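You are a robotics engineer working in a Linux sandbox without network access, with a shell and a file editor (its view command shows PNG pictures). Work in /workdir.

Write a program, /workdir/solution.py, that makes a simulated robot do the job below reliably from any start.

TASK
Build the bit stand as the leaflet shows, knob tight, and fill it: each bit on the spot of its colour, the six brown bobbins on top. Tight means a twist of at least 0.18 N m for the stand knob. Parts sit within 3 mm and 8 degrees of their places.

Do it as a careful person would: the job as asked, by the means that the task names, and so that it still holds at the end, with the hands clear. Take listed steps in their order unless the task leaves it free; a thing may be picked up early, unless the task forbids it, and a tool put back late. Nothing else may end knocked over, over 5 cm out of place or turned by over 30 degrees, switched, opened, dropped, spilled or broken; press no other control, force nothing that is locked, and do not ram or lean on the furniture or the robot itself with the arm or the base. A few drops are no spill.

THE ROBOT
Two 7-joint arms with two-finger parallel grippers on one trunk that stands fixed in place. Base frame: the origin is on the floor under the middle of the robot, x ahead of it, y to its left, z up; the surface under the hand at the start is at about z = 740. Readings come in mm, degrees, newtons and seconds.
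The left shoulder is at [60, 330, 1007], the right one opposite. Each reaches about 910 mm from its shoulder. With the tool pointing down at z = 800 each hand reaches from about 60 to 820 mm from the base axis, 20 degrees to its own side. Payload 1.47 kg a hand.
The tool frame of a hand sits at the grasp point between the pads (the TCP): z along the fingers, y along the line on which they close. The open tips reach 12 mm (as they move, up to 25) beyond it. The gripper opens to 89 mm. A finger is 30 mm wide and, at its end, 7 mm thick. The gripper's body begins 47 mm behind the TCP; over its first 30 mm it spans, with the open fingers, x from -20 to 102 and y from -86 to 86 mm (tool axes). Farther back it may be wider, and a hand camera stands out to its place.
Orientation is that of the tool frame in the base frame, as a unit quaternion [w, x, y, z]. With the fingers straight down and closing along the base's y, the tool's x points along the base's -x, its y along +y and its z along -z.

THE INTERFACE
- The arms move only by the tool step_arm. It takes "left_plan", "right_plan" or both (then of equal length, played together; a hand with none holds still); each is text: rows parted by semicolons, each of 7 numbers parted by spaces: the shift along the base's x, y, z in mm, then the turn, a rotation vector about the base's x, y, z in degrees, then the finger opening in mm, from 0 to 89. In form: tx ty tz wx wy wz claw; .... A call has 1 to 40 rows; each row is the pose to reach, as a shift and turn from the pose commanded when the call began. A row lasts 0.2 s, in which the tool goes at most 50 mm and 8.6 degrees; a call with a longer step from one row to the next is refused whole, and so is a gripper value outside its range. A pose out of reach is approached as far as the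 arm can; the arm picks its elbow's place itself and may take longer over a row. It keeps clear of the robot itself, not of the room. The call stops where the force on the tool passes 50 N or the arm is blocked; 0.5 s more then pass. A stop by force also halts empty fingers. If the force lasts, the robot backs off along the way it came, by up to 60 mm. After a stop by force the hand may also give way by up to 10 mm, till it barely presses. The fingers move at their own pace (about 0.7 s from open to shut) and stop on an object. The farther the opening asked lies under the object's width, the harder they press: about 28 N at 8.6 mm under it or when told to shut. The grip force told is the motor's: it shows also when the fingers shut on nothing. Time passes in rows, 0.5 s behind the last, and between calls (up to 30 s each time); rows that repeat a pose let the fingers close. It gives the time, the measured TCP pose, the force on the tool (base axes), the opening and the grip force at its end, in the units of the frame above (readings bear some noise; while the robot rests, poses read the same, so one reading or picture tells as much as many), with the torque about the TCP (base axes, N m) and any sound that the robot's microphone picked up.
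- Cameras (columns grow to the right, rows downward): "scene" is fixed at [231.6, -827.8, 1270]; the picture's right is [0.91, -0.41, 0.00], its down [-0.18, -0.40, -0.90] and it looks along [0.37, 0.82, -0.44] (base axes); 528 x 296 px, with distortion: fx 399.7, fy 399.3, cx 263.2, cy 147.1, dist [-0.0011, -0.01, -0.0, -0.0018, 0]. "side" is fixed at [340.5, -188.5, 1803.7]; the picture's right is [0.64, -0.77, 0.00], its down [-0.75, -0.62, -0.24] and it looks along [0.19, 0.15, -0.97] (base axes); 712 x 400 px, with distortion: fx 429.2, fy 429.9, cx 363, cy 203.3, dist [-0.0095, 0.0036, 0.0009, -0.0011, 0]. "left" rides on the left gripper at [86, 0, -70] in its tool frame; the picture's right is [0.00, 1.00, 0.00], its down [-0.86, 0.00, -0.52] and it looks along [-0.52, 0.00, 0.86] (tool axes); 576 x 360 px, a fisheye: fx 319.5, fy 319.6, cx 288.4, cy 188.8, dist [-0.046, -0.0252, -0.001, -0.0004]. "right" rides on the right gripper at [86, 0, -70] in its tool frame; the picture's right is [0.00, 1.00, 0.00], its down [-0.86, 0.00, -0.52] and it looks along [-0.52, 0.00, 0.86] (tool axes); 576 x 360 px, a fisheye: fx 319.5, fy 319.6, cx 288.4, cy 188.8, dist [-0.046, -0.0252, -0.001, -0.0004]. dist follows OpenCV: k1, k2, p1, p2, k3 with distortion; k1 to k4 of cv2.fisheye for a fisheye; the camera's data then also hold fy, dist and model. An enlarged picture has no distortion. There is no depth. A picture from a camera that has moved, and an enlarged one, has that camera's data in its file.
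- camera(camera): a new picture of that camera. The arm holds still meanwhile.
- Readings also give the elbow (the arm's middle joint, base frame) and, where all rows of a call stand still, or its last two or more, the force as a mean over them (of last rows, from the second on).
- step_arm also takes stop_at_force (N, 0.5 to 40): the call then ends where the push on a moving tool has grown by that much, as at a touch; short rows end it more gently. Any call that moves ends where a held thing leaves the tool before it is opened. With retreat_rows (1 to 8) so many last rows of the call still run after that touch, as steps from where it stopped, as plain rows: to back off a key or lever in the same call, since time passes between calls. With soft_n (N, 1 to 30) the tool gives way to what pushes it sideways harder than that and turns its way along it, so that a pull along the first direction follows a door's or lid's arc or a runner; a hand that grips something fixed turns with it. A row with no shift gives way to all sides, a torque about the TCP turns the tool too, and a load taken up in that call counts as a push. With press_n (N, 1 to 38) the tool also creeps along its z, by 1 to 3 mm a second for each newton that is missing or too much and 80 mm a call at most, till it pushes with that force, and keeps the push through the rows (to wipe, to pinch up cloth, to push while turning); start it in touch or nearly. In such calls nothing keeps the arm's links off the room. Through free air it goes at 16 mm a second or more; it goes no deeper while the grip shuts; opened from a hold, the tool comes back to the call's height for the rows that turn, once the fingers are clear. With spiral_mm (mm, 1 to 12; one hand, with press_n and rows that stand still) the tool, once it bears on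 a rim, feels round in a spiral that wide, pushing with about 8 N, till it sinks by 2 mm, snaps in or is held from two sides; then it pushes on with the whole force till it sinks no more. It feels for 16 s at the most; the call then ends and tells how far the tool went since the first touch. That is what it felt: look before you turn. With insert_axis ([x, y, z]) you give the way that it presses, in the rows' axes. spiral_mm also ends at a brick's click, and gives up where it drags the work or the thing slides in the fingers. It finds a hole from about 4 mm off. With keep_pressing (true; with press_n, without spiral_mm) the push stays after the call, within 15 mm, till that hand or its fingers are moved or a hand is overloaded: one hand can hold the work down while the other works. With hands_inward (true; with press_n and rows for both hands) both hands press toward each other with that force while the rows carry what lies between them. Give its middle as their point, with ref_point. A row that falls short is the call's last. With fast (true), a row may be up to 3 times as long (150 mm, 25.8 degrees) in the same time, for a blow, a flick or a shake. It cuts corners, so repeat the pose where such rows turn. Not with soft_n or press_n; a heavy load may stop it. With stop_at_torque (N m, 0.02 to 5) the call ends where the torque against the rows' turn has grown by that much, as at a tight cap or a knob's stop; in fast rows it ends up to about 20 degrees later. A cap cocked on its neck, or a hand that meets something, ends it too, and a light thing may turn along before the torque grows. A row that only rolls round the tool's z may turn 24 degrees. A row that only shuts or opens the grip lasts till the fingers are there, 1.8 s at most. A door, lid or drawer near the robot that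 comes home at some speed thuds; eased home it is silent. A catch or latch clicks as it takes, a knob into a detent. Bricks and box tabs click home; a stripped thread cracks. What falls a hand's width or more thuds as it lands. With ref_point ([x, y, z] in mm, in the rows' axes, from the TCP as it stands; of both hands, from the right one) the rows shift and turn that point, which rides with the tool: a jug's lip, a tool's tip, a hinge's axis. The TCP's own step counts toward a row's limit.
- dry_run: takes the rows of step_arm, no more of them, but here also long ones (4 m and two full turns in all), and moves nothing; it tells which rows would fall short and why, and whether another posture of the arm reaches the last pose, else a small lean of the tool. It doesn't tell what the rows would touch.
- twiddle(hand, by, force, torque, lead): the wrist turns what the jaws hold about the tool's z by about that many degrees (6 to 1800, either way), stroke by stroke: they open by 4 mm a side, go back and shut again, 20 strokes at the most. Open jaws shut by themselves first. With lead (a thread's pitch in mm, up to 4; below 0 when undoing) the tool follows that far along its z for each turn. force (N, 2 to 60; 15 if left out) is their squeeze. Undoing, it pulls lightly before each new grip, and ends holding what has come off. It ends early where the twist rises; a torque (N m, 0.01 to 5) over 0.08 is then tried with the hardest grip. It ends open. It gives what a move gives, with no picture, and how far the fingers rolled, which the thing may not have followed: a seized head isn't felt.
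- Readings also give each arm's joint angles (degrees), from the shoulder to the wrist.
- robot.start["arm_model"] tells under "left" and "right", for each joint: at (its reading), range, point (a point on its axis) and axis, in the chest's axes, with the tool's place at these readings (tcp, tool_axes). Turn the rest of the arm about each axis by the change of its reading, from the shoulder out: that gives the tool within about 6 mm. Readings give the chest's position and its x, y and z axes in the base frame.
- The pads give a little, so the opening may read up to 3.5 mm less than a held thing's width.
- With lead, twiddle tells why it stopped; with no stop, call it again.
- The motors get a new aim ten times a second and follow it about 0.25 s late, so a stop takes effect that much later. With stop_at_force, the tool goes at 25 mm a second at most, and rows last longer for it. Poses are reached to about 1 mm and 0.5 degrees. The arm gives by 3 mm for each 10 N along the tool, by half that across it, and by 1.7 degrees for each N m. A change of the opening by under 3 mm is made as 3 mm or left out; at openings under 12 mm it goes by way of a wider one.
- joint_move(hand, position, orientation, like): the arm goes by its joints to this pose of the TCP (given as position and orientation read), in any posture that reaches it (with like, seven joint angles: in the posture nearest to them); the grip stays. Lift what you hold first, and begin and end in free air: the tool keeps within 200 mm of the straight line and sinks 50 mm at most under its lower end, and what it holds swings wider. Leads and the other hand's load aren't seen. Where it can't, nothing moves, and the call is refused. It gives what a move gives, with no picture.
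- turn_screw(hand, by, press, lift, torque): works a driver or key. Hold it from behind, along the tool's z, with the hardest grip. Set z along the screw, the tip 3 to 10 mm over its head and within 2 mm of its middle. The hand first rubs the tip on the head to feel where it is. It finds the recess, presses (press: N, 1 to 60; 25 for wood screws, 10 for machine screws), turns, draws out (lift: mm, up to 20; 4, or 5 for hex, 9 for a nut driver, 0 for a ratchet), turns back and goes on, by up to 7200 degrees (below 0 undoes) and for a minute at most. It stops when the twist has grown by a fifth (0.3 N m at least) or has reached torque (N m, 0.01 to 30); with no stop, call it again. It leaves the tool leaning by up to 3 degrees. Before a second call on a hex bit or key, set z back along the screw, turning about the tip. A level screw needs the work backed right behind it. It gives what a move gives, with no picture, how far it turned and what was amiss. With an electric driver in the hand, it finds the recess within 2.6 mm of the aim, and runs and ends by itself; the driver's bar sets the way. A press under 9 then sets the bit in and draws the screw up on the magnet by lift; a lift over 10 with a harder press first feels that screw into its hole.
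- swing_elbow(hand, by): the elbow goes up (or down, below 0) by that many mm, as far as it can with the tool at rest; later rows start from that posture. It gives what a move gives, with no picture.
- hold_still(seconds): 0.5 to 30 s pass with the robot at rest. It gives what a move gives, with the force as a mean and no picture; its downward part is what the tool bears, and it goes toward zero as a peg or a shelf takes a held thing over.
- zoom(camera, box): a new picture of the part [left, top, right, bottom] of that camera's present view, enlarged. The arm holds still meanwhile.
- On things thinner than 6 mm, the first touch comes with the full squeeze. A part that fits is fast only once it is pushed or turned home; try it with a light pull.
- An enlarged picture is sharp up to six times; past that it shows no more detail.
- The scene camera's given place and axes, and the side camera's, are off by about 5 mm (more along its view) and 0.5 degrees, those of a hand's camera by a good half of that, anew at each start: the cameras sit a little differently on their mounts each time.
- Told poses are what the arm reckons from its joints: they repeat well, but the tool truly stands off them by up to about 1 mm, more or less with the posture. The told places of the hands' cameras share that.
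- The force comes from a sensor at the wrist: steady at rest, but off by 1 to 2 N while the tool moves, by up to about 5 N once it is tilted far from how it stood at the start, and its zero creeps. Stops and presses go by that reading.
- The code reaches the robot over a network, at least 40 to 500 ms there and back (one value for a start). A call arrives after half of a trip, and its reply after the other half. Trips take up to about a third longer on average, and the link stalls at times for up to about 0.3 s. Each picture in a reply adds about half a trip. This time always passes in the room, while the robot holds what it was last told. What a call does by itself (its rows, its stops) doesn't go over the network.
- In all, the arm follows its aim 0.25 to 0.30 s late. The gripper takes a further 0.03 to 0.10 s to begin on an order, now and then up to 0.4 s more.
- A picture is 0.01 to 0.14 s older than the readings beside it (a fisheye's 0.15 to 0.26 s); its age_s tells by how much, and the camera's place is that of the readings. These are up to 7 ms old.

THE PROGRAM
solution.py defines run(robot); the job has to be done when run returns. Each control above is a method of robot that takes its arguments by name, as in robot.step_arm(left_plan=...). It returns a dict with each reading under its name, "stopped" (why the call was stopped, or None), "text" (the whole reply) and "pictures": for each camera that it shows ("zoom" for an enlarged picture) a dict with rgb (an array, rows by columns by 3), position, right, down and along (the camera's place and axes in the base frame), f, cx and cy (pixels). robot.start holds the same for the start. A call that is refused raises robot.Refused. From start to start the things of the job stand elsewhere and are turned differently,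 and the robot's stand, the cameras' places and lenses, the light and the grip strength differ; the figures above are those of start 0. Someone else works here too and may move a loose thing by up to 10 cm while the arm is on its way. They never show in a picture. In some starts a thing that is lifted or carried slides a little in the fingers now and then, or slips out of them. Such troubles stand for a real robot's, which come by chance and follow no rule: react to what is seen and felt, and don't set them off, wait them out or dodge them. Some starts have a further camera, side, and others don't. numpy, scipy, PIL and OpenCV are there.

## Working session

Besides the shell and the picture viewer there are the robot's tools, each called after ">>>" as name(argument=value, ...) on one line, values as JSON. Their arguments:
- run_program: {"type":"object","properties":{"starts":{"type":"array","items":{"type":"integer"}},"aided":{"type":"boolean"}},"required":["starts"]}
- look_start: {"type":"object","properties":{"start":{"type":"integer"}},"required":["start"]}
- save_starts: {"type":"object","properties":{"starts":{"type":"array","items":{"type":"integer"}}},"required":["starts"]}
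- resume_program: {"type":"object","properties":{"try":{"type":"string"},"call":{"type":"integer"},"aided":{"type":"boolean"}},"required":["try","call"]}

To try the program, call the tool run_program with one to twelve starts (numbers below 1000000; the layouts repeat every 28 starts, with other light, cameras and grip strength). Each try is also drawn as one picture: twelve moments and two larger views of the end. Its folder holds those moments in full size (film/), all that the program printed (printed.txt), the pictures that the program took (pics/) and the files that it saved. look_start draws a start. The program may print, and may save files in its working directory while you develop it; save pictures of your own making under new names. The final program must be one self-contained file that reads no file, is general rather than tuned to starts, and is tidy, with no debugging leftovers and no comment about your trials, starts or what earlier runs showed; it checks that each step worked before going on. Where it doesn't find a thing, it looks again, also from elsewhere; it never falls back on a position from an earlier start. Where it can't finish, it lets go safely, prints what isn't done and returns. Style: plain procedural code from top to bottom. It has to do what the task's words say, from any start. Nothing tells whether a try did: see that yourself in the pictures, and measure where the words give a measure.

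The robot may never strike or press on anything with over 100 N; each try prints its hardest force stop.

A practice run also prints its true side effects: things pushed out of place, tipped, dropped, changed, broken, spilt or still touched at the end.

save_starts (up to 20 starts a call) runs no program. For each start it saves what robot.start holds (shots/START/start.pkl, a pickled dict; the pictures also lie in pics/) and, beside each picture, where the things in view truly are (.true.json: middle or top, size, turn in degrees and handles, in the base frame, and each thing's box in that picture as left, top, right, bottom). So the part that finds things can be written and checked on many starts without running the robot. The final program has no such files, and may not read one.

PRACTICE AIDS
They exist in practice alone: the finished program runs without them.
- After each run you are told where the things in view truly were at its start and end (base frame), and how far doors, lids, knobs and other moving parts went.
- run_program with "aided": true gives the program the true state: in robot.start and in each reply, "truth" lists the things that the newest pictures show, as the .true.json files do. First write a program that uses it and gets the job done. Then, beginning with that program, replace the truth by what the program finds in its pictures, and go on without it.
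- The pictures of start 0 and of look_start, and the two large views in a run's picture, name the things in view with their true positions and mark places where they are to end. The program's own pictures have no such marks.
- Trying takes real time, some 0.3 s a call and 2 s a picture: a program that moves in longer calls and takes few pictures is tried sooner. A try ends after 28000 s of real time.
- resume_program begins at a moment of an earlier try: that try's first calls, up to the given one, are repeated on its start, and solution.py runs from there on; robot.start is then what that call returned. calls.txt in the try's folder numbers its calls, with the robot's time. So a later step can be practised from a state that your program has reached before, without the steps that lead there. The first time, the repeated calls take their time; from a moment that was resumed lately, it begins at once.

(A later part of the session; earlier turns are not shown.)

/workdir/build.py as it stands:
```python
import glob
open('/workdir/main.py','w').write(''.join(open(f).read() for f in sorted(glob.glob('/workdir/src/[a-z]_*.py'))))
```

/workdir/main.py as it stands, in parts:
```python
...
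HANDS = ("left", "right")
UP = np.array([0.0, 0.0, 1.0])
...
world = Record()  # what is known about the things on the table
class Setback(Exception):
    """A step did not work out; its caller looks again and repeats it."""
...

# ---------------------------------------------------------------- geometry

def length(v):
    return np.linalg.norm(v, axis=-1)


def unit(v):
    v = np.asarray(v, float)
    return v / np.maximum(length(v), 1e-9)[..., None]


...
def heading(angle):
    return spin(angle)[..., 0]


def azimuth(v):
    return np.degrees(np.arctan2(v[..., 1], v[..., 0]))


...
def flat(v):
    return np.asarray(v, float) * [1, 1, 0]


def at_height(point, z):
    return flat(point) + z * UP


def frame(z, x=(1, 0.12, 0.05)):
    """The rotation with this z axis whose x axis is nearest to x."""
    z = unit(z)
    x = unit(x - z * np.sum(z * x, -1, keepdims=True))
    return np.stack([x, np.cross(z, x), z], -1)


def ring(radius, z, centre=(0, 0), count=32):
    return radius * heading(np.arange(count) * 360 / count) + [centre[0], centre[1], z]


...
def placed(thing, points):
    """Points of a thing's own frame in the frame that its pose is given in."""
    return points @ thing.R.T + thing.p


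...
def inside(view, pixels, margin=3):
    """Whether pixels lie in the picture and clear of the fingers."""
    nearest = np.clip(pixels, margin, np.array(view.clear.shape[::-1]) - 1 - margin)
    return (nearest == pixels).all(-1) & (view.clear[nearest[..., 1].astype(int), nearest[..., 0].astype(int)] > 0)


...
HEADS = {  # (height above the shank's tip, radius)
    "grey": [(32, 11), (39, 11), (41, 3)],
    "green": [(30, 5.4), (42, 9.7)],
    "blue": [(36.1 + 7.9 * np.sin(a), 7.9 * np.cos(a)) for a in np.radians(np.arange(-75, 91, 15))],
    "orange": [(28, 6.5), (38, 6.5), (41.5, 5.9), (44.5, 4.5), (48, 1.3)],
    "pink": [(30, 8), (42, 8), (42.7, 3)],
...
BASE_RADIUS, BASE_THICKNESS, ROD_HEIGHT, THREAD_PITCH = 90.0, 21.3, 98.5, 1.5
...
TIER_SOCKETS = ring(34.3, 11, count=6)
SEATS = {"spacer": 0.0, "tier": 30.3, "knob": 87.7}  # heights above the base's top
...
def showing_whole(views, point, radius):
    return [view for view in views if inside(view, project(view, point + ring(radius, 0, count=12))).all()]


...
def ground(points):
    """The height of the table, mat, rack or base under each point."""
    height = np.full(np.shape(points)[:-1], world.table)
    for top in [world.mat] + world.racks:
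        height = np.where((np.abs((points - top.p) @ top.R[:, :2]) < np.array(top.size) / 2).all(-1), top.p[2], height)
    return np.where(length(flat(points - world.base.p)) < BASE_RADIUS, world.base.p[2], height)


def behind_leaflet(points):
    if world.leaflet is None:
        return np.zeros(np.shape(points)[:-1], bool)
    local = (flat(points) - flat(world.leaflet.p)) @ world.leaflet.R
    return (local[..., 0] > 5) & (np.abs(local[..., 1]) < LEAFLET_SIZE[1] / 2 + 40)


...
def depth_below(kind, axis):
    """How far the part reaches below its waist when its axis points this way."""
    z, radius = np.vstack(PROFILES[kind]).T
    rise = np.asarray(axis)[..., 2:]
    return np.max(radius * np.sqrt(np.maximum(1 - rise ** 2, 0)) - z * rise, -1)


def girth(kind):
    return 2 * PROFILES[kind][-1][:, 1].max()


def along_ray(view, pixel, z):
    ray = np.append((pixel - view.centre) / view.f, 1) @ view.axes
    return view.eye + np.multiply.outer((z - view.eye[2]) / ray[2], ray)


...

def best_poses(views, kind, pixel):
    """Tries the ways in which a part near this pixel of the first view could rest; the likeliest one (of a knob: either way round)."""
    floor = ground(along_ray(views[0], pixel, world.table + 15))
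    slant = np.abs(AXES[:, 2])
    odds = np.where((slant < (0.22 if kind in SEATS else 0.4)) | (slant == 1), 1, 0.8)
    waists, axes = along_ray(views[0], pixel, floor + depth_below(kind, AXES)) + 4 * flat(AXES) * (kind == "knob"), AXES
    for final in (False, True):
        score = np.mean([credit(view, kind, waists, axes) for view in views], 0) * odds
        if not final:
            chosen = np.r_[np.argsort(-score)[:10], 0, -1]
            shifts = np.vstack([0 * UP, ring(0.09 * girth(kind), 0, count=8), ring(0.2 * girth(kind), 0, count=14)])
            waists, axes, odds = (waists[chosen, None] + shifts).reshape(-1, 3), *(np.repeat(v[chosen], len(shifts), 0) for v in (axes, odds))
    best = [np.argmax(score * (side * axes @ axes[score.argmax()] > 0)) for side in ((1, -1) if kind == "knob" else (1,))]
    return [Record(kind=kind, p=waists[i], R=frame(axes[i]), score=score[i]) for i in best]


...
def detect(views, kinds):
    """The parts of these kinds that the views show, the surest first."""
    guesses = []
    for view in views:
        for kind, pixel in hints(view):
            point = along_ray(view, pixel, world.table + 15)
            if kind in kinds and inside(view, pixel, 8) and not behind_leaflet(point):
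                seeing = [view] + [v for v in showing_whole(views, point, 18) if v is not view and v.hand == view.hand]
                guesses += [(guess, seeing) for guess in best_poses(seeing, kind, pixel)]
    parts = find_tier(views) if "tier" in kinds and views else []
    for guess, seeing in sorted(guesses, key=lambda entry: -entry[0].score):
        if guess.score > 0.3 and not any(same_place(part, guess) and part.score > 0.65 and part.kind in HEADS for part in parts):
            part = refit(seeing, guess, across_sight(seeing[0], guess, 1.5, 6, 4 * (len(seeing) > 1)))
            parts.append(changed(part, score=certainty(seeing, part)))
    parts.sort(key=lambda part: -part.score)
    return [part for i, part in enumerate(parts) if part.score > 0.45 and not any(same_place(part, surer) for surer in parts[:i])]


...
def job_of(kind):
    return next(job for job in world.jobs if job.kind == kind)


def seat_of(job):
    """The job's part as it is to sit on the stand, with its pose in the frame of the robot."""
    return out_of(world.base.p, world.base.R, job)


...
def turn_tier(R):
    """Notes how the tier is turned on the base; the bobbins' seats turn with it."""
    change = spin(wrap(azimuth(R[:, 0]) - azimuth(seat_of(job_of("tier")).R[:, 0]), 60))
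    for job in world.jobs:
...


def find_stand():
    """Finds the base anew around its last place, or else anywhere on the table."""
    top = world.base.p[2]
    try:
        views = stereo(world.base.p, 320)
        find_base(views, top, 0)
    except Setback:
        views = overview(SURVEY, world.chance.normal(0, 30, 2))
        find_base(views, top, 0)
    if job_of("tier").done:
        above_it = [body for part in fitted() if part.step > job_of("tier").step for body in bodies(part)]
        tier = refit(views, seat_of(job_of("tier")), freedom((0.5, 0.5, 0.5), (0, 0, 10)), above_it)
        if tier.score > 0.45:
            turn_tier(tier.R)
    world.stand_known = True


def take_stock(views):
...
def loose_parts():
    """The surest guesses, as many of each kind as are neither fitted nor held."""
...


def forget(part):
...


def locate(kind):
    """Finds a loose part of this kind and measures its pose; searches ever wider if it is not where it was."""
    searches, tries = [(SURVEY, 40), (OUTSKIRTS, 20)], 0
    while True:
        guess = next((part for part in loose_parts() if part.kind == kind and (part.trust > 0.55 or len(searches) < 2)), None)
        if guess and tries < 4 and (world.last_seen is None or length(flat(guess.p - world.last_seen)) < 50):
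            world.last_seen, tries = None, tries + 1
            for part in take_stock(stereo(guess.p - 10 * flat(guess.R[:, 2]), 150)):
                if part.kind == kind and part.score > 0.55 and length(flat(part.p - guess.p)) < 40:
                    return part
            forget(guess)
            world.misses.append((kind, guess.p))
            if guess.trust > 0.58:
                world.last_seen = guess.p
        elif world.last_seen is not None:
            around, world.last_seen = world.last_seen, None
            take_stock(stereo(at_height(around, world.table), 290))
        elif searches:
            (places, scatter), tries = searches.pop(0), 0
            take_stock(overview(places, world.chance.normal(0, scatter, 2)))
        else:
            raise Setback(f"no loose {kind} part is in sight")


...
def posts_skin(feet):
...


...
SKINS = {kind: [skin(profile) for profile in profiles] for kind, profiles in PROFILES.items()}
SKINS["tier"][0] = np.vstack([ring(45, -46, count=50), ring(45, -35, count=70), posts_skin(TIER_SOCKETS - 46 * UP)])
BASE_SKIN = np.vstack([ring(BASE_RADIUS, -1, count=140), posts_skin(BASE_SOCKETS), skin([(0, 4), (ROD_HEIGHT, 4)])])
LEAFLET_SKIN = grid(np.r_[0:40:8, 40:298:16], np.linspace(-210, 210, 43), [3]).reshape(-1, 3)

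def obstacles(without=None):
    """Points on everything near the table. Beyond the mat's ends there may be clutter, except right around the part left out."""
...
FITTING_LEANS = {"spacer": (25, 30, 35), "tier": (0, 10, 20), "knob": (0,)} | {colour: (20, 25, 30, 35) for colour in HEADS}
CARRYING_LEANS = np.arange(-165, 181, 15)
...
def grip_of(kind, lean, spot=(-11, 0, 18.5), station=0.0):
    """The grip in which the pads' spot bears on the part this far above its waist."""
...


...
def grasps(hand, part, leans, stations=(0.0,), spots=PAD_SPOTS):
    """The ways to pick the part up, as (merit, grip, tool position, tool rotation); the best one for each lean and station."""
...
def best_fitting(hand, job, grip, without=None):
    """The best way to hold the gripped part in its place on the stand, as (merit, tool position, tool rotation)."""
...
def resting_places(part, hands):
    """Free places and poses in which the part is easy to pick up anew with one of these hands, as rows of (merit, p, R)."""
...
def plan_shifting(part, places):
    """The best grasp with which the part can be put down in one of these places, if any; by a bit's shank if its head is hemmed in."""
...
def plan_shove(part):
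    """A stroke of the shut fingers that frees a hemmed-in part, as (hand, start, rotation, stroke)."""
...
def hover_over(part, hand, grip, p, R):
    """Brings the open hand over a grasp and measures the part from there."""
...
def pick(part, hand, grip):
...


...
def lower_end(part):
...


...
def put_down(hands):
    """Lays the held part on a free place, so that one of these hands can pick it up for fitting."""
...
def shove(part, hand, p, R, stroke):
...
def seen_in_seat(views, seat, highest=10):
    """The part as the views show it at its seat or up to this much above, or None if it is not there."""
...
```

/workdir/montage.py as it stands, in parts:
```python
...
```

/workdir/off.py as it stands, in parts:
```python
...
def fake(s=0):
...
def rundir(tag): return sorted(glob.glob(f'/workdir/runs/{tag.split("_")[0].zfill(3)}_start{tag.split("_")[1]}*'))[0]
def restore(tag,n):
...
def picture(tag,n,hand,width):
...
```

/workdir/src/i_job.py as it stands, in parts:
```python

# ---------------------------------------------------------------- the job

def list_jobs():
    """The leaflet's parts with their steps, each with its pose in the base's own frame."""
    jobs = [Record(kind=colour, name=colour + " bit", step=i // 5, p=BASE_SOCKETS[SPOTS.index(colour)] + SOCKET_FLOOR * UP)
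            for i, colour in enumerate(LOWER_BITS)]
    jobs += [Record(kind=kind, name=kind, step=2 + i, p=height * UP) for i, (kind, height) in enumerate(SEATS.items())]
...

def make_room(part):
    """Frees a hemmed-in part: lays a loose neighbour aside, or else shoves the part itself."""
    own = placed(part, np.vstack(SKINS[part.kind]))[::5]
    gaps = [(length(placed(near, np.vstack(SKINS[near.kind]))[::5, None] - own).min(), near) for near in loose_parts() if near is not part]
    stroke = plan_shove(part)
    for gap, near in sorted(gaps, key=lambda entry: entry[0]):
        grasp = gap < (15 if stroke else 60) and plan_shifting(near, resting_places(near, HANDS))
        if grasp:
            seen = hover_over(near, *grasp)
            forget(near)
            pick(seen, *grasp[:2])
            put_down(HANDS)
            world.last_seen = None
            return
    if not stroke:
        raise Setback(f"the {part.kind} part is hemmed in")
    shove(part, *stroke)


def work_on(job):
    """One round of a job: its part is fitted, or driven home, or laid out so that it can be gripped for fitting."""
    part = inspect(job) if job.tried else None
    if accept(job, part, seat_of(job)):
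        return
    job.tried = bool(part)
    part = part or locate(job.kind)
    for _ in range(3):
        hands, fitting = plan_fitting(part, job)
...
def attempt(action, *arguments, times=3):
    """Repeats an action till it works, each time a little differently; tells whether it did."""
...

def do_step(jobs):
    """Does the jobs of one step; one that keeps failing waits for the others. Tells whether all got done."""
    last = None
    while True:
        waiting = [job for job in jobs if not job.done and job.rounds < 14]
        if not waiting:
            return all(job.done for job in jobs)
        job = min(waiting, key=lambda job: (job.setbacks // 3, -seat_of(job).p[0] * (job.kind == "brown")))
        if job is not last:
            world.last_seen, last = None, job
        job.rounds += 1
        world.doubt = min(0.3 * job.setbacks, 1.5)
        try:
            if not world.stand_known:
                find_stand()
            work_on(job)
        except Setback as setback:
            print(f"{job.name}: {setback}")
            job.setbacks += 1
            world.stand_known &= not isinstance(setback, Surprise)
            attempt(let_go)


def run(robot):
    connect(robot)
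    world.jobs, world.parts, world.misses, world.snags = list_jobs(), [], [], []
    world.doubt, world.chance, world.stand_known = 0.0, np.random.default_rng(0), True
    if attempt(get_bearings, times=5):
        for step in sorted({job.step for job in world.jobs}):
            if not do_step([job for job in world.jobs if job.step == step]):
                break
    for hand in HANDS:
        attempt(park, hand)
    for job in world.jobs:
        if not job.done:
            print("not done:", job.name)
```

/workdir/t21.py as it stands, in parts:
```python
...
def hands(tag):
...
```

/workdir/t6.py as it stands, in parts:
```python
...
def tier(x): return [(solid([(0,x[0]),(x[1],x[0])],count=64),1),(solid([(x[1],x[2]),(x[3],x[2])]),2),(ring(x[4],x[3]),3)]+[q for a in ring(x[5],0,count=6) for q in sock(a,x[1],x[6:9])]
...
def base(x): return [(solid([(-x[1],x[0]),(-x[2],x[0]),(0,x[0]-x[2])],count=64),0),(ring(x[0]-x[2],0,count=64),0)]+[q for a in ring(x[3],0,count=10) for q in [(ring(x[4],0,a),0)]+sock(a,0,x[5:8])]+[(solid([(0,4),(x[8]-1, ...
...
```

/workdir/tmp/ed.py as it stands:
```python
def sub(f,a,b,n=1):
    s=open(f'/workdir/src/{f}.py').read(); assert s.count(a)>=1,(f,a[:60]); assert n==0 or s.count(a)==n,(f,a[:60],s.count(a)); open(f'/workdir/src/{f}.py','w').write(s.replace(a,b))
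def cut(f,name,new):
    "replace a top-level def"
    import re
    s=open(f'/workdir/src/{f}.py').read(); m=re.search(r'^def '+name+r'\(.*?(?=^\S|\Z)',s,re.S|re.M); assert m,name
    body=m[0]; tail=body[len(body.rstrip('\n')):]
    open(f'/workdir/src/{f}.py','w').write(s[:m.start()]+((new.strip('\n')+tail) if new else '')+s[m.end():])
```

View /workdir/tmp/m.png

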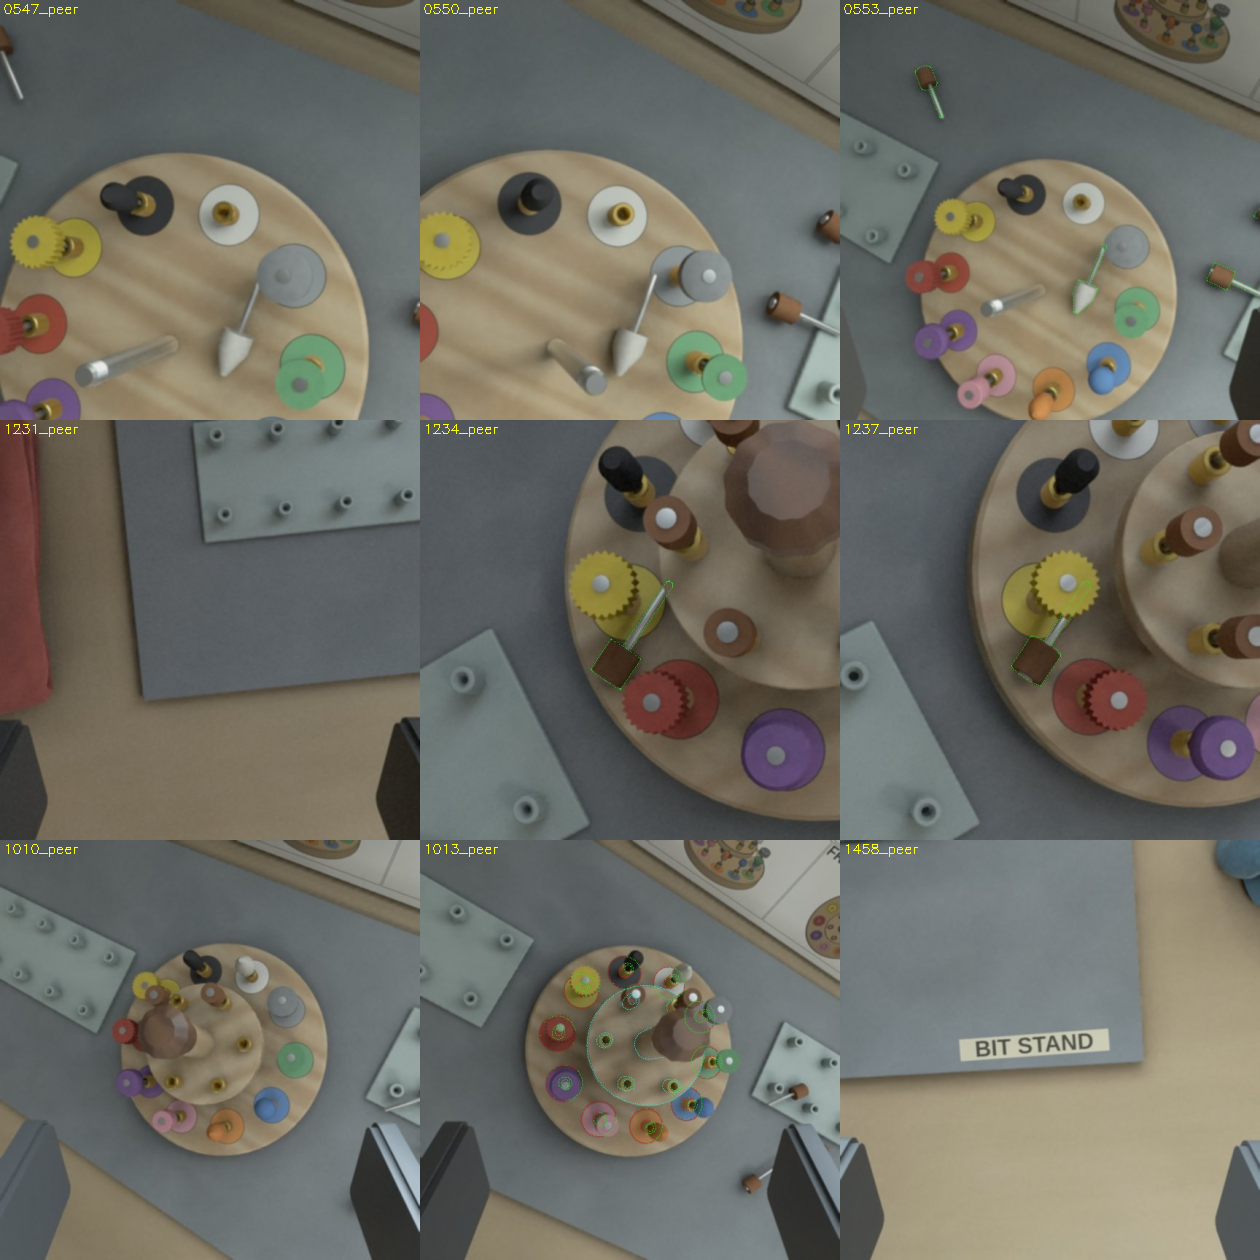

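```bash
cd /workdir/tmp; cat > e6.py <<'E'
from ed import *
# parts on the tier
sub('e_scene','''def best_poses(views, kind, pixel):
    """Tries the ways in which a part near this pixel of the first view could rest; the likeliest one (of a knob: either way round)."""
    floor = ground(along_ray(views[0], pixel, world.table + 15))
''','''def floors_at(view, pixel):
    """The heights on which a part at this pixel could rest."""
    tier_top = world.base.p[2] + SEATS["tier"] + TIER_SOCKETS[0, 2]
    off_axis = length(flat(along_ray(view, pixel, tier_top + 7) - world.base.p)) if job_of("tier").done else np.inf
    return [ground(along_ray(view, pixel, world.table + 20))] * int(off_axis > 38) + [tier_top] * int(off_axis < 65)


def best_poses(views, kind, pixel, floor):
    """Tries the ways in which a part near this pixel of the first view could rest; the likeliest one (of a knob: either way round)."""
''')
sub('e_scene','''            point = along_ray(view, pixel, world.table + 15)
            if kind in kinds and inside(view, pixel, 8) and not behind_leaflet(point):
                seeing = [view] + [v for v in showing_whole(views, point, 18) if v is not view and v.hand == view.hand]
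                guesses += [(guess, seeing) for guess in best_poses(seeing, kind, pixel)]
''','''            for floor in floors_at(view, pixel) if kind in kinds and inside(view, pixel, 8) else []:
                point = along_ray(view, pixel, floor + 7)
                if not behind_leaflet(point):
                    seeing = [view] + [v for v in showing_whole(views, point, 18) if v is not view and v.hand == view.hand]
                    guesses += [(guess, seeing) for guess in best_poses(seeing, kind, pixel, floor)]
''')
sub('g_plan','''SKINS["tier"][0] = np.vstack([ring(45, -46, count=50), ring(45, -35, count=70), posts_skin(TIER_SOCKETS - 46 * UP)])
''','''SKINS["tier"][0] = np.vstack([ring(45, -46, count=50), ring(45, -35, count=70), posts_skin(TIER_SOCKETS - 46 * UP)]
                             + [ring(radius, -35, count=radius) for radius in range(15, 42, 6)])
''')
sub('f_survey','''        guess = next((part for part in loose_parts() if part.kind == kind and (part.trust > 0.55 or len(searches) < 2)), None)
''','''        least = (0.54 if len(searches) == 2 else 0.51) - 0.03 * world.doubt
        guess = next((part for part in loose_parts() if part.kind == kind and (part.trust > least or len(searches) < 2)), None)
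''')
sub('f_survey',"part.score > 0.55 and length","part.score > least and length")
s=open('/workdir/src/i_job.py').read()
a=s.index('def make_room'); b=s.index('def work_on')
s=s[:a]+'''def gap_between(one, another):
    ours, theirs = (placed(part, np.vstack(SKINS[part.kind]))[::5] for part in (one, another))
    return length(ours[:, None] - theirs).min()


def without(jobs, plan):
    """What a plan gives if the parts of these done jobs are thought away."""
    for job in jobs:
        job.done = False
    try:
        return plan()
    finally:
        for job in jobs:
            job.done = True


def lay_aside(part, grasp, job=None):
    """Moves a loose part, or the seated part of a done job, to a free place."""
    seen = hover_over(part, *grasp)
    forget(part)
    if job:
        job.done, job.tried = False, True
    pick(seen, *grasp[:2])
    if job:
        job.tried = False
    put_down(HANDS)
    world.last_seen = None


def unseat_for(part):
    """For a part that fell onto the stand: takes out one of the seated bits that bar the way to it; tells whether it did."""
    seated = [job for job in world.jobs if job.done and job.kind in HEADS and seat_of(job).p[2] > part.p[2] - 10]
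    seated = sorted(seated, key=lambda job: gap_between(part, seat_of(job)))[:7]

    def freed(jobs):
        return without(jobs, lambda: any(grasps(hand, part, CARRYING_LEANS, [0]) for hand in HANDS))
    barring = next((seated[:count] for count in range(1, len(seated) + 1) if freed(seated[:count])), [])
    for job in barring[-2::-1]:
        rest = [one for one in barring if one is not job]
        barring = rest if freed(rest) else barring
    for job in barring:
        bit = seat_of(job)
        grasp = without([job], lambda: plan_shifting(bit, resting_places(bit, HANDS)))
        if grasp:
            lay_aside(bit, grasp, job)
            return True
    return False


def make_room(part):
    """Frees a hemmed-in part: lays a neighbour aside, or else shoves the part itself."""
    if length(flat(part.p - world.base.p)) < BASE_RADIUS and unseat_for(part):
        return
    stroke = plan_shove(part)
    for near in sorted((near for near in loose_parts() if near is not part), key=lambda near: gap_between(part, near)):
        grasp = gap_between(part, near) < (15 if stroke else 60) and plan_shifting(near, resting_places(near, HANDS))
        if grasp:
            return lay_aside(near, grasp)
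    if not stroke:
        raise Setback(f"the {part.kind} part is hemmed in")
    shove(part, *stroke)


'''+s[b:]
a=s.index('def do_step'); b=s.index('def run(')
s=s[:a]+'''def pursue(job):
    """Works on a job till it is done or has had three more setbacks."""
    world.last_seen, patience = None, job.setbacks + 3
    while not job.done and job.setbacks < patience and job.rounds < MOST_ROUNDS:
        job.rounds += 1
        world.doubt = min(0.3 * job.setbacks, 1.5)
        try:
            if not world.stand_known:
                find_stand()
            work_on(job)
        except Setback as setback:
            print(f"{job.name}: {setback}")
            job.setbacks += 1
            world.stand_known &= not isinstance(setback, Surprise)
            attempt(let_go)


def do_jobs():
    """Does the jobs step by step, the far bobbins first; one that keeps failing waits for the others of its step."""
    while True:
        step = min((job.step for job in world.jobs if not job.done), default=None)
        waiting = [job for job in world.jobs if job.step == step and not job.done and job.rounds < MOST_ROUNDS]
        if not waiting:
            return
        pursue(min(waiting, key=lambda job: (job.setbacks // 3, -seat_of(job).p[0] * (job.kind == "brown"))))


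def review():
    """Looks the stand over; a bit that is not plainly in its socket is taken up again as a job."""
    world.doubt = 0
    views = find_stand()
    for job in world.jobs:
        if job.done and job.kind in HEADS and not seen_in_seat(views, seat_of(job), 0):
            job.done, job.tried = False, True


'''+s[b:]
s=s.replace('''        for step in sorted({job.step for job in world.jobs}):
            if not do_step([job for job in world.jobs if job.step == step]):
                break
''','''        do_jobs()
        attempt(review)
        do_jobs()
''').replace('''# ---------------------------------------------------------------- the job

''','''# ---------------------------------------------------------------- the job

MOST_ROUNDS = 18  # for one job


''')
open('/workdir/src/i_job.py','w').write(s)
sub('f_survey','''            turn_tier(tier.R)
    world.stand_known = True
''','''            turn_tier(tier.R)
    world.stand_known = True
    return views
''')
sub('f_survey','or else anywhere on the table."""','or else anywhere on the table; gives the views that show it."""')
E
python e6.py; cd ..; python build.py; cat > t41.py <<'E'
"rescue planning on the real cases"
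from off import *
def sim(part,verbose=True):
    pulled=[]; t=time.time(); world.doubt=0; world.snags=[]
    def lay(bit,grasp,job=None): job.done=False; pulled.append(f"{job.kind}({grasp[0][0]}{grasp[1].lean})")
    M.lay_aside=lay; was=[j for j in world.jobs if j.done]
    for i in range(8):
        g=plan_shifting(part,resting_places(part,HANDS))
        if g or not unseat_for(part): break
    res=(f'GRASP {g[0]} lean {g[1].lean} st {g[1].station} z{g[3][:,2]}' if g else 'shove' if plan_shove(part) else 'STUCK')
    back=[]
    for j in was:
        if not j.done:
            for k in world.jobs: 
                if k is not j and k in was: k.was=k.done; k.done=True
            m=max(best_fitting(h,j,grip_of(j.kind,l,(-9,0,17)),part)[0] for h in HANDS for l in FITTING_LEANS[j.kind]); back.append(round(float(m),1))
            for k in world.jobs: 
                if k is not j and k in was: k.done=k.was
    for j in was: j.done=True
    return f'{pulled} {res} back{back} {time.time()-t:.0f}s'
if __name__=='__main__':
  for tag,n,kind in (('21_2',562,'white'),('21_3',1237,'brown')):
    fake(int(tag.split('_')[1])); restore(tag,n); part=[p for p in loose_parts() if p.kind==kind][0]; print(part.p-world.base.p,part.R[:,2])
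    print(sim(part))
E
python t41.py
```

```text
[ 16.03 -28.72   7.05] [-1.   -0.08  0.01]
['grey(l30)'] GRASP right lean 105 st 0 z[-0.27 -0.02 -0.96] back[4.8] 5s
[ 1.8  75.54  6.68] [-0.46  0.89  0.03]Traceback (most recent call last):
  File "/workdir/t41.py", line 24, in <module>
    print(sim(part))
          ~~~^^^^^^
  File "/workdir/t41.py", line 15, in sim
    if k is not j and k in was: k.was=k.done; k.done=True
                      ^^^^^^^^
ValueError: The truth value of an array with more than one element is ambiguous. Use a.any() or a.all()
```

```bash
cd /workdir; sed -i 's/k in was:/any(k is w for w in was):/g' t41.py; python t41.py; cat > t42.py <<'E'
from t41 import *
import sys
rng=np.random.default_rng(int(sys.argv[1])); tag=sys.argv[2]
fake(int(tag.split('_')[1])); restore(tag,800); world.parts=[]
for i in range(16):
    mode=i%4; kind=['brown','brown',rng.choice(LOWER_BITS[4:]),rng.choice(['spacer','knob'])][mode]
    js=world.jobs; idx=next(k for k,j in enumerate(js) if j.kind==kind)
    for k,j in enumerate(js): j.done=k<idx
    if kind=='brown':
        for k in rng.permutation(6)[:rng.integers(0,6)]: js[13+k].done=True
    world.parts=[]; O=obstacles()
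    for _ in range(3000):
        r=rng.uniform(*[(15,42),(45,80),(10,80),(20,80)][mode]); floor=world.base.p[2]+(41.3 if mode==0 else 0); a=heading(rng.uniform(0,360))
        if kind in HEADS: a=unit(a+UP*(girth(kind)/2-1.45)/WAIST[kind]*rng.integers(0,2)*(girth(kind)>15))
        part=Record(kind=kind,p=at_height(world.base.p+r*heading(rng.uniform(0,360)),floor+depth_below(kind,a)),R=frame(a),trust=.9,score=.9)
        own=placed(part,np.vstack(SKINS[kind])); near=O[(length(O-part.p)<60)&(O[:,2]>floor+.5)]
        if length(own[::2,None]-near).min()>1.8 and length(flat(own-world.base.p)).min()>(15 if kind in('brown','knob') and mode else 4): break
    else: continue
    world.parts=[part]; print(mode,kind,'r%.0f'%r,'tip r%.0f'%length(flat(lower_end(part)-world.base.p)),'az%.0f'%azimuth(part.p-world.base.p),sim(part),flush=True)
E
(python t42.py 1 21_0 > tmp/a.txt 2>&1 &  python t42.py 2 21_3 > tmp/b.txt 2>&1; wait); cat tmp/a.txt tmp/b.txt
```

```text
[ 16.03 -28.72   7.05] [-1.   -0.08  0.01]
['grey(l30)'] GRASP right lean 105 st 0 z[-0.27 -0.02 -0.96] back[4.8] 5s
[ 1.8  75.54  6.68] [-0.46  0.89  0.03]
['red(l30)'] GRASP left lean -90 st 0 z[-0.01  0.03 -1.  ] back[4.0] 7s
0 brown r35 tip r42 az175 ['brown(l45)'] GRASP left lean 30 st 0 z[ 0.16 -0.85 -0.5 ] back[5.0] 14s
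1 brown r55 tip r81 az-174 [] STUCK back[] 5s
2 white r54 tip r46 az-139 [] STUCK back[] 5s
3 knob r36 tip r54 az-128 [] STUCK back[] 4s
0 brown r28 tip r63 az152 [] GRASP right lean -90 st -27 z[ 0.  0. -1.] back[] 4s
1 brown r74 tip r100 az88 [] GRASP left lean -90 st -27 z[-0.09 -0.1  -0.99] back[] 2s
2 yellow r25 tip r41 az23 [] GRASP right lean -75 st -27 z[-0.    0.01 -1.  ] back[] 1s
3 knob r80 tip r57 az92 [] GRASP left lean -60 st 0 z[-0.13 -0.49 -0.86] back[] 2s
0 brown r23 tip r52 az-10 [] STUCK back[] 10s
1 brown r77 tip r107 az28 [] GRASP left lean 90 st -27 z[ 0. -0. -1.] back[] 2s
2 yellow r25 tip r57 az-178 [] GRASP right lean -90 st -27 z[ 0. -0. -1.] back[] 2s
3 knob r38 tip r43 az-171 [] STUCK back[] 4s
0 brown r26 tip r30 az140 [] STUCK back[] 10s
1 brown r56 tip r55 az72 [] STUCK back[] 4s
2 white r37 tip r63 az6 [] GRASP right lean -105 st 0 z[-0.19  0.18 -0.97] back[] 1s
3 spacer r78 tip r93 az-91 ['green(r60)'] GRASP right lean -60 st 0 z[ 0.    0.51 -0.86] back[4.3] 5s
0 brown r35 tip r28 az20 [] STUCK back[] 8s
1 brown r60 tip r27 az-132 [] STUCK back[] 5s
2 red r58 tip r59 az67 [] GRASP right lean 45 st 0 z[ 0.41 -0.33 -0.85] back[] 1s
3 spacer r39 tip r54 az170 [] GRASP right lean -90 st 0 z[ 0.  0. -1.] back[] 2s
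0 brown r29 tip r31 az158 [] STUCK back[] 9s
1 brown r49 tip r73 az-107 [] STUCK back[] 4s
2 yellow r51 tip r80 az147 [] GRASP right lean -90 st -27 z[ 0.38  0.04 -0.92] back[] 2s
3 spacer r30 tip r44 az-143 [] GRASP right lean -90 st 0 z[ 0. -0. -1.] back[] 2s
0 brown r40 tip r75 az107 [] GRASP right lean -90 st -19 z[ 0.  0. -1.] back[] 3s
1 brown r50 tip r58 az159 [] STUCK back[] 5s
2 black r14 tip r45 az-157 [] GRASP right lean 90 st -27 z[ 0. -0. -1.] back[] 2s
3 knob r56 tip r37 az16 [] STUCK back[] 3s
0 brown r23 tip r36 az-34 [] STUCK back[] 8s
1 brown r69 tip r99 az169 [] GRASP right lean -90 st -27 z[ 0. -0. -1.] back[] 2s
2 white r54 tip r85 az87 ['yellow(l45)'] GRASP right lean 90 st -27 z[ 0. -0. -1.] back[4.9] 6s
3 knob r36 tip r31 az152 [] STUCK back[] 4s
```

```bash
cd /workdir; python - <<'E'
import glob,re,numpy as np
for d in sorted(glob.glob('runs/01[3-9]_start*')+glob.glob('runs/02*_start*')):
    try: L=open(d+'/log.txt').read().split('\n')
    except: continue
    job=None; prev=None; held=False; t0=0; npick=0; out=[]; plan=None
    for i,l in enumerate(L):
        m=re.match(r'=== (\w+)',l)
        if m: job=m[1]
        m=re.match(r'\s+#(\d+) (\w+) ([lr]\d*) .*?t(\d+) p\[(.*?)\] w([\d.]+) g([\d.]+)',l)
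        if m:
            if float(m[7])>15 and not held and float(m[6])>1.5: held=True; t0=int(m[4]); n0=int(m[1]); npick+=1; h=m[3][0]
            if 'left the tool' in l or (held and m[3][0]==h and float(m[6])<1.5): out.append(f"{job}#{npick} call+{int(m[1])-n0} {m[2][0]}{m[3]} {int(m[4])-t0}s p{np.array(m[5].split(),float).round().astype(int)}"); held=False
            if held and m[3][0]==h and float(m[7])<5: held=False
    print(d[5:],npick,' | '.join(out))
E
```

```text
013_start0 0 
013_start7 0 
014_start7 0 
015_start0 3 
015_start2 16 
016_start0 5 
017_start0 14 
017_start2 9 
017_start3 6 
017_start5 31 knob#18 call+4 sr6 5s p[ 742 -301  928]
017_start7 11 
017_start9 19 knob#19 call+23 tr 61s p[566   5 905]
018_start0 3 
018_start1 3 blue#2 call+83 sr6 158s p[513   4 893]
018_start12 3 
018_start2 1 grey#1 call+116 sl2 199s p[651 -85 798] | grey#1 call+117 sl6 200s p[651 -85 850]
018_start3 4 
018_start5 2 
018_start7 5 blue#1 call+116 sl2 205s p[571 -98 799] | blue#3 call+4 sr6 4s p[ 563 -242  945]
018_start9 2 
019_start0 2 
019_start12 1 
019_start2 1 
019_start3 2 
019_start7 1 
019_start9 2 
020_start0 3 
020_start12 1 
020_start2 3 grey#1 call+52 sl1 91s p[658 -89 834] | pink#3 call+1 sl2 1s p[689 112 828]
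020_start3 4 
020_start7 3 
020_start9 3 
021_start0 28 
021_start1 31 red#14 call+4 sl6 4s p[697 154 946]
021_start10 31 knob#18 call+1 sr2 1s p[ 649 -341  837] | brown#26 call+4 sr6 4s p[ 559 -238  887]
021_start11 24 
021_start13 33 tier#18 call+4 sl6 4s p[ 501 -167  973] | brown#28 call+6 sr6 10s p[ 632 -226  949]
021_start2 13 white#13 call+7 sl6 11s p[670 -15 960]
021_start3 31 
021_start4 31 brown#22 call+6 sr6 17s p[ 568 -258  813]
021_start6 33 brown#31 call+5 jr 8s p[ 616 -191  976]
021_start7 8 grey#2 call+5 jr 8s p[520  36 982]
021_start8 15 
021_start9 25 
```

```bash
cd /workdir/tmp; cat > e7.py <<'E'
from ed import *
sub('a_head','''

# ---------------------------------------------------------------- geometry''','''

TROUBLES = (Setback, ValueError, LookupError, cv2.error)  # the last three: a picture or a plan held nothing to reckon with


# ---------------------------------------------------------------- geometry''')
sub('i_job',"except Setback as setback:","except TROUBLES as setback:",2)
E
python e7.py; cd ..; python build.py; cat > t43.py <<'E'
from off import *
from t21 import hands
for s in (0,1,3,4,6,10,11,13,9):
    tag=f'21_{s}'; fake(s); H=hands(tag); L=open(rundir(tag)+'/log.txt').read()
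    for a,b in sorted(set((int(a),int(b)) for a,b in re.findall(r'fit find_stand n\[(\d+), (\d+)\]',L)))[-2:]:
        restore(tag,b+1); vs=[picture(tag,n,*H[max(k for k in H if k<n)]) for n in (a,b)]; out=[]
        for job in world.jobs:
            if job.done and job.kind in HEADS:
                r=seen_in_seat(vs,seat_of(job),0); out.append(job.kind[:3]+(f'{r.score*100:.0f}/{(r.p-seat_of(job).p)[2]:.0f}' if r else '-NO'))
        print(tag,a,' '.join(out))
E
python t43.py
```

```text
21_0 696 gre69/-0 gre60/-1 blu78/-1 ora71/-1 pin74/0 pur71/-2 red67/-3 yel72/-1 bla88/-2 whi77/-0
21_1 836 gre59/0 gre64/-1 blu70/0 ora77/0 pin72/1 pur75/0 red83/-2 yel78/-1 bla87/-1 whi65/1
21_3 826 gre67/-1 gre60/-1 blu78/-1 ora78/-1 pin69/-0 pur70/-2 red66/-2 yel79/-1 bla91/-2 whi73/-0
21_3 972 gre68/-0 gre60/-1 blu78/-1 ora80/-1 pin69/0 pur70/-2 red63/-0 yel79/-1 bla91/-2 whi72/0 bro84/-0
21_4 746 gre68/3 gre61/2 blu77/3 ora71/2 pin77/3 pur73/2 red67/1 yel74/2 bla89/2 whi79/4
21_6 1094 gre75/0 gre71/-1 blu82/1 ora74/1 pin-NO pur-NO red-NO yel71/-0 bla91/0 whi75/0 bro-NO
21_6 1114 gre67/1 gre63/-1 blu81/0 ora79/0 pin72/1 pur71/2 red67/-1 yel72/0 bla88/-0 whi69/1 bro81/1
21_10 789 gre66/0 gre61/-0 blu79/-0 ora75/-1 pin69/0 pur72/-1 red65/0 yel74/-1 bla87/-1 whi65/-4
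21_11 1265 gre73/0 gre72/-0 blu83/1 ora77/1 pin70/1 pur74/0 red70/-2 yel72/-1 bla91/-0 whi77/1
21_13 876 gre62/-1 gre48/-2 blu75/-1 ora-NO pin-NO pur68/-0 red-NO yel77/-2 bla88/-2 whi70/-1
21_13 894 gre73/-1 gre69/-1 blu81/-0 ora74/-1 pin71/2 pur79/-0 red-NO yel70/-2 bla91/-1 whi79/-0
21_9 717 gre60/-1 gre67/-1 blu84/-1 ora86/-1 pin73/0 pur79/-0 red63/-0 yel72/-1 bla71/-1 whi65/-0
```

```bash
cd /workdir; ls; cat opt.json; cat trial.py; wc -l src/*.py main.py
```

```text
__pycache__
bcmp.py
bench.py
bf.py
build.py
dd.py
dev.py
eng.py
exp1.py
exp2.py
exp3.py
kin.py
lg.py
lib0.py
main.py
mm.py
montage.py
off.py
opt.json
ov.py
pics
runs
seats.py
shots
solution.py
src
start0
t1.py
t10.py
t11.py
t12.py
t13.py
t14.py
t15.py
t16.py
t17.py
t18.py
t19.py
t2.py
t20.py
t21.py
t22.py
t23.py
t24.py
t25.py
t26.py
t27.py
t28.py
t29.py
t3.py
t30.py
t31.py
t32.py
t33.py
t34.py
t35.py
t36.py
t37.py
t38.py
t39.py
t4.py
t40.py
t41.py
t42.py
t43.py
t5.py
t6.py
t7.py
t8.py
t9.py
t_base.py
t_kin.py
t_prof.py
t_surv.py
tmp
trial.py
{"real":5200,"setbacks":16}
"dev wrapper around main: logs, keeps annotated pictures and a pickle of state per call"
import sys; sys.path.insert(0,'/workdir')
from dev import *
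import dev, main as M, copy
import json
OPT=json.load(open('/workdir/opt.json'))
MAIN=[None]
def nice(x):
    if isinstance(x,M.Record): return '<'+' '.join(f'{k}={nice(v) if k!="R" else nice(v[:,2])}' for k,v in vars(x).items() if k in('kind','p','R','score','lean','station','hand'))+'>'
    if isinstance(x,(list,tuple)): return '['+', '.join(nice(v) for v in x[:8])+']'
    if isinstance(x,float): return '%.2f'%x
    if isinstance(x,np.ndarray) and x.shape==(3,3): return 'z'+str(x[:,2])
    return str(x)
def hook(robot):
    depth=[0]; pend=[]
    def flush():
        while pend:
            v,name=pend.pop(0); keep(name,v.dbg); del v.dbg
    look0=M.look
    def look(hand,target,span,**k):
        v=look0(hand,target,span,**k); v.n=robot.n; v.box=[rgb_of(v)]; v.name=f'{robot.n:04d}_{sys._getframe(1).f_code.co_name}'; save(v); return v
    def save(v):
        os.makedirs('dbg',exist_ok=True); cv2.imwrite(f'dbg/{v.name}.jpg',v.box[0],[cv2.IMWRITE_JPEG_QUALITY,85])
    M.look=look
    fit0=M.fit
    def fit(views,shape,p,R,ways,screens=(),scales=(1,.3,.1)):
        r=fit0(views,shape,p,R,ways,screens,scales); who=sys._getframe(1).f_code.co_name
        if who=='refit': who=sys._getframe(2).f_code.co_name
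        if who not in('detect','find_tier','<genexpr>','seen_in_seat','find_slab','find_leaflet'):
            print(f'      fit {who} n{[v.n for v in views][-3:]} d{r[0]-p} t{M.turn_between(R,r[1])} s{r[2]:.2f}')
            v=views[-1]; v.k=getattr(v,'k',0)+1; draw(v,shape,r[0],r[1],v.box[0],[(0,255,0),(0,0,255),(255,255,0),(255,0,255)][(v.k-1)%4],screens); save(v)
        return r
    M.fit=fit
    def wrap(name,after=None):
        f=getattr(M,name)
        def g(*a,**k):
            t=time.time(); r=f(*a,**k); 
            if after: after(r,a,time.time()-t)
            return r
        setattr(M,name,g)
    def stock(r,a,t):
        print(f'   stock {t:.1f}s',' '.join(f'{p.kind}{p.score*100:.0f}@{p.p[0]:.0f},{p.p[1]:.0f},{p.p[2]:.0f}/{p.R[2,2]:.1f}' for p in r if p.score>.55))
        for v in a[0]:
            for p in r:
                if p.score>.55: draw(v,M.SHAPES[p.kind],p.p,p.R,v.box[0])
            save(v)
    wrap('take_stock',stock)
    wrap('plan_fitting',lambda r,a,t:print(f'   plan_fitting {t:.1f}s',nice(a[0]),nice(r)))
    wrap('plan_shifting',lambda r,a,t:print(f'   plan_shifting {t:.1f}s',nice(r)))
    wrap('seen_in_seat',lambda r,a,t:print('      seat',a[1].kind,r and (r.p-a[1].p,round(r.score,2))) or r and [ (draw(v,M.SHAPES[r.kind],r.p,r.R,v.box[0]),save(v)) for v in a[0]])
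    wrap('check_grip',lambda r,a,t:print('      grip',nice(M.rig.grip)))
    wrap('calibrate_on_base',lambda r,a,t:print('   cal',a[0],M.rig.offset[a[0]],M.rig.wood[a[0]],r))
    f0=M.feel_down
    def feel_down(*a,**k):
        r=f0(*a,**k); L=sys._getframe(1).f_locals
        if 'mouth' in L: print('      sunk',L['mouth']-M.held_tip())
        return r
    M.feel_down=feel_down
    w0=M.work_on
    def work_on(job):
        print(f'=== {job.name} call {robot.n} t{M.rig.readings["t"]:.0f} real {time.time()-T0:.0f} cpu {time.process_time():.0f}')
        os.makedirs('state',exist_ok=True); pickle.dump((vars(M.world),{k:v for k,v in vars(M.rig).items() if k in('offset','wood','claw','grip','busy')}),open(f'state/{robot.n}.pkl','wb'))
        return w0(job)
    M.work_on=work_on
    d0=M.do_step; only=OPT.get('only',{}).get(str(start_no()))
    if only: M.do_step=lambda jobs: d0([j for j in jobs if j.kind in only])
    l0=M.let_go; count=[0]
    def let_go():
        count[0]+=1; l0()
        if count[0]>=OPT.get('setbacks',12): raise Cut('too many setbacks')
    M.let_go=let_go
    robot.deadline=T0+OPT.get('real',3000)
def resume(robot,tag,n):
    import off
    now=robot.start; robot.n=n; c0=M.connect
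    def connect(r):
        r.start=pickle.load(open(f'/workdir/shots/{tag.split("_")[1]}/start.pkl','rb')); c0(r); M.rig.readings.update(now)
    M.connect=connect; M.get_bearings=lambda: off.restore(tag,n)
def run(robot):
    global T0; T0=time.time()
    robot=begin(robot); hook(robot)
    if OPT.get('resume'): resume(robot,*OPT['resume'])
    try: (MAIN[0] or M.run)(robot)
    except (Exception,Cut): print(traceback.format_exc())
    print(f'END calls {robot.n} real {time.time()-T0:.0f} cpu {time.process_time():.0f}')
   110 src/a_head.py
   201 src/b_arm.py
   180 src/c_eye.py
    85 src/d_models.py
   342 src/e_scene.py
   198 src/f_survey.py
   321 src/g_plan.py
   484 src/h_act.py
   173 src/i_job.py
  2094 main.py
  4188 total
```

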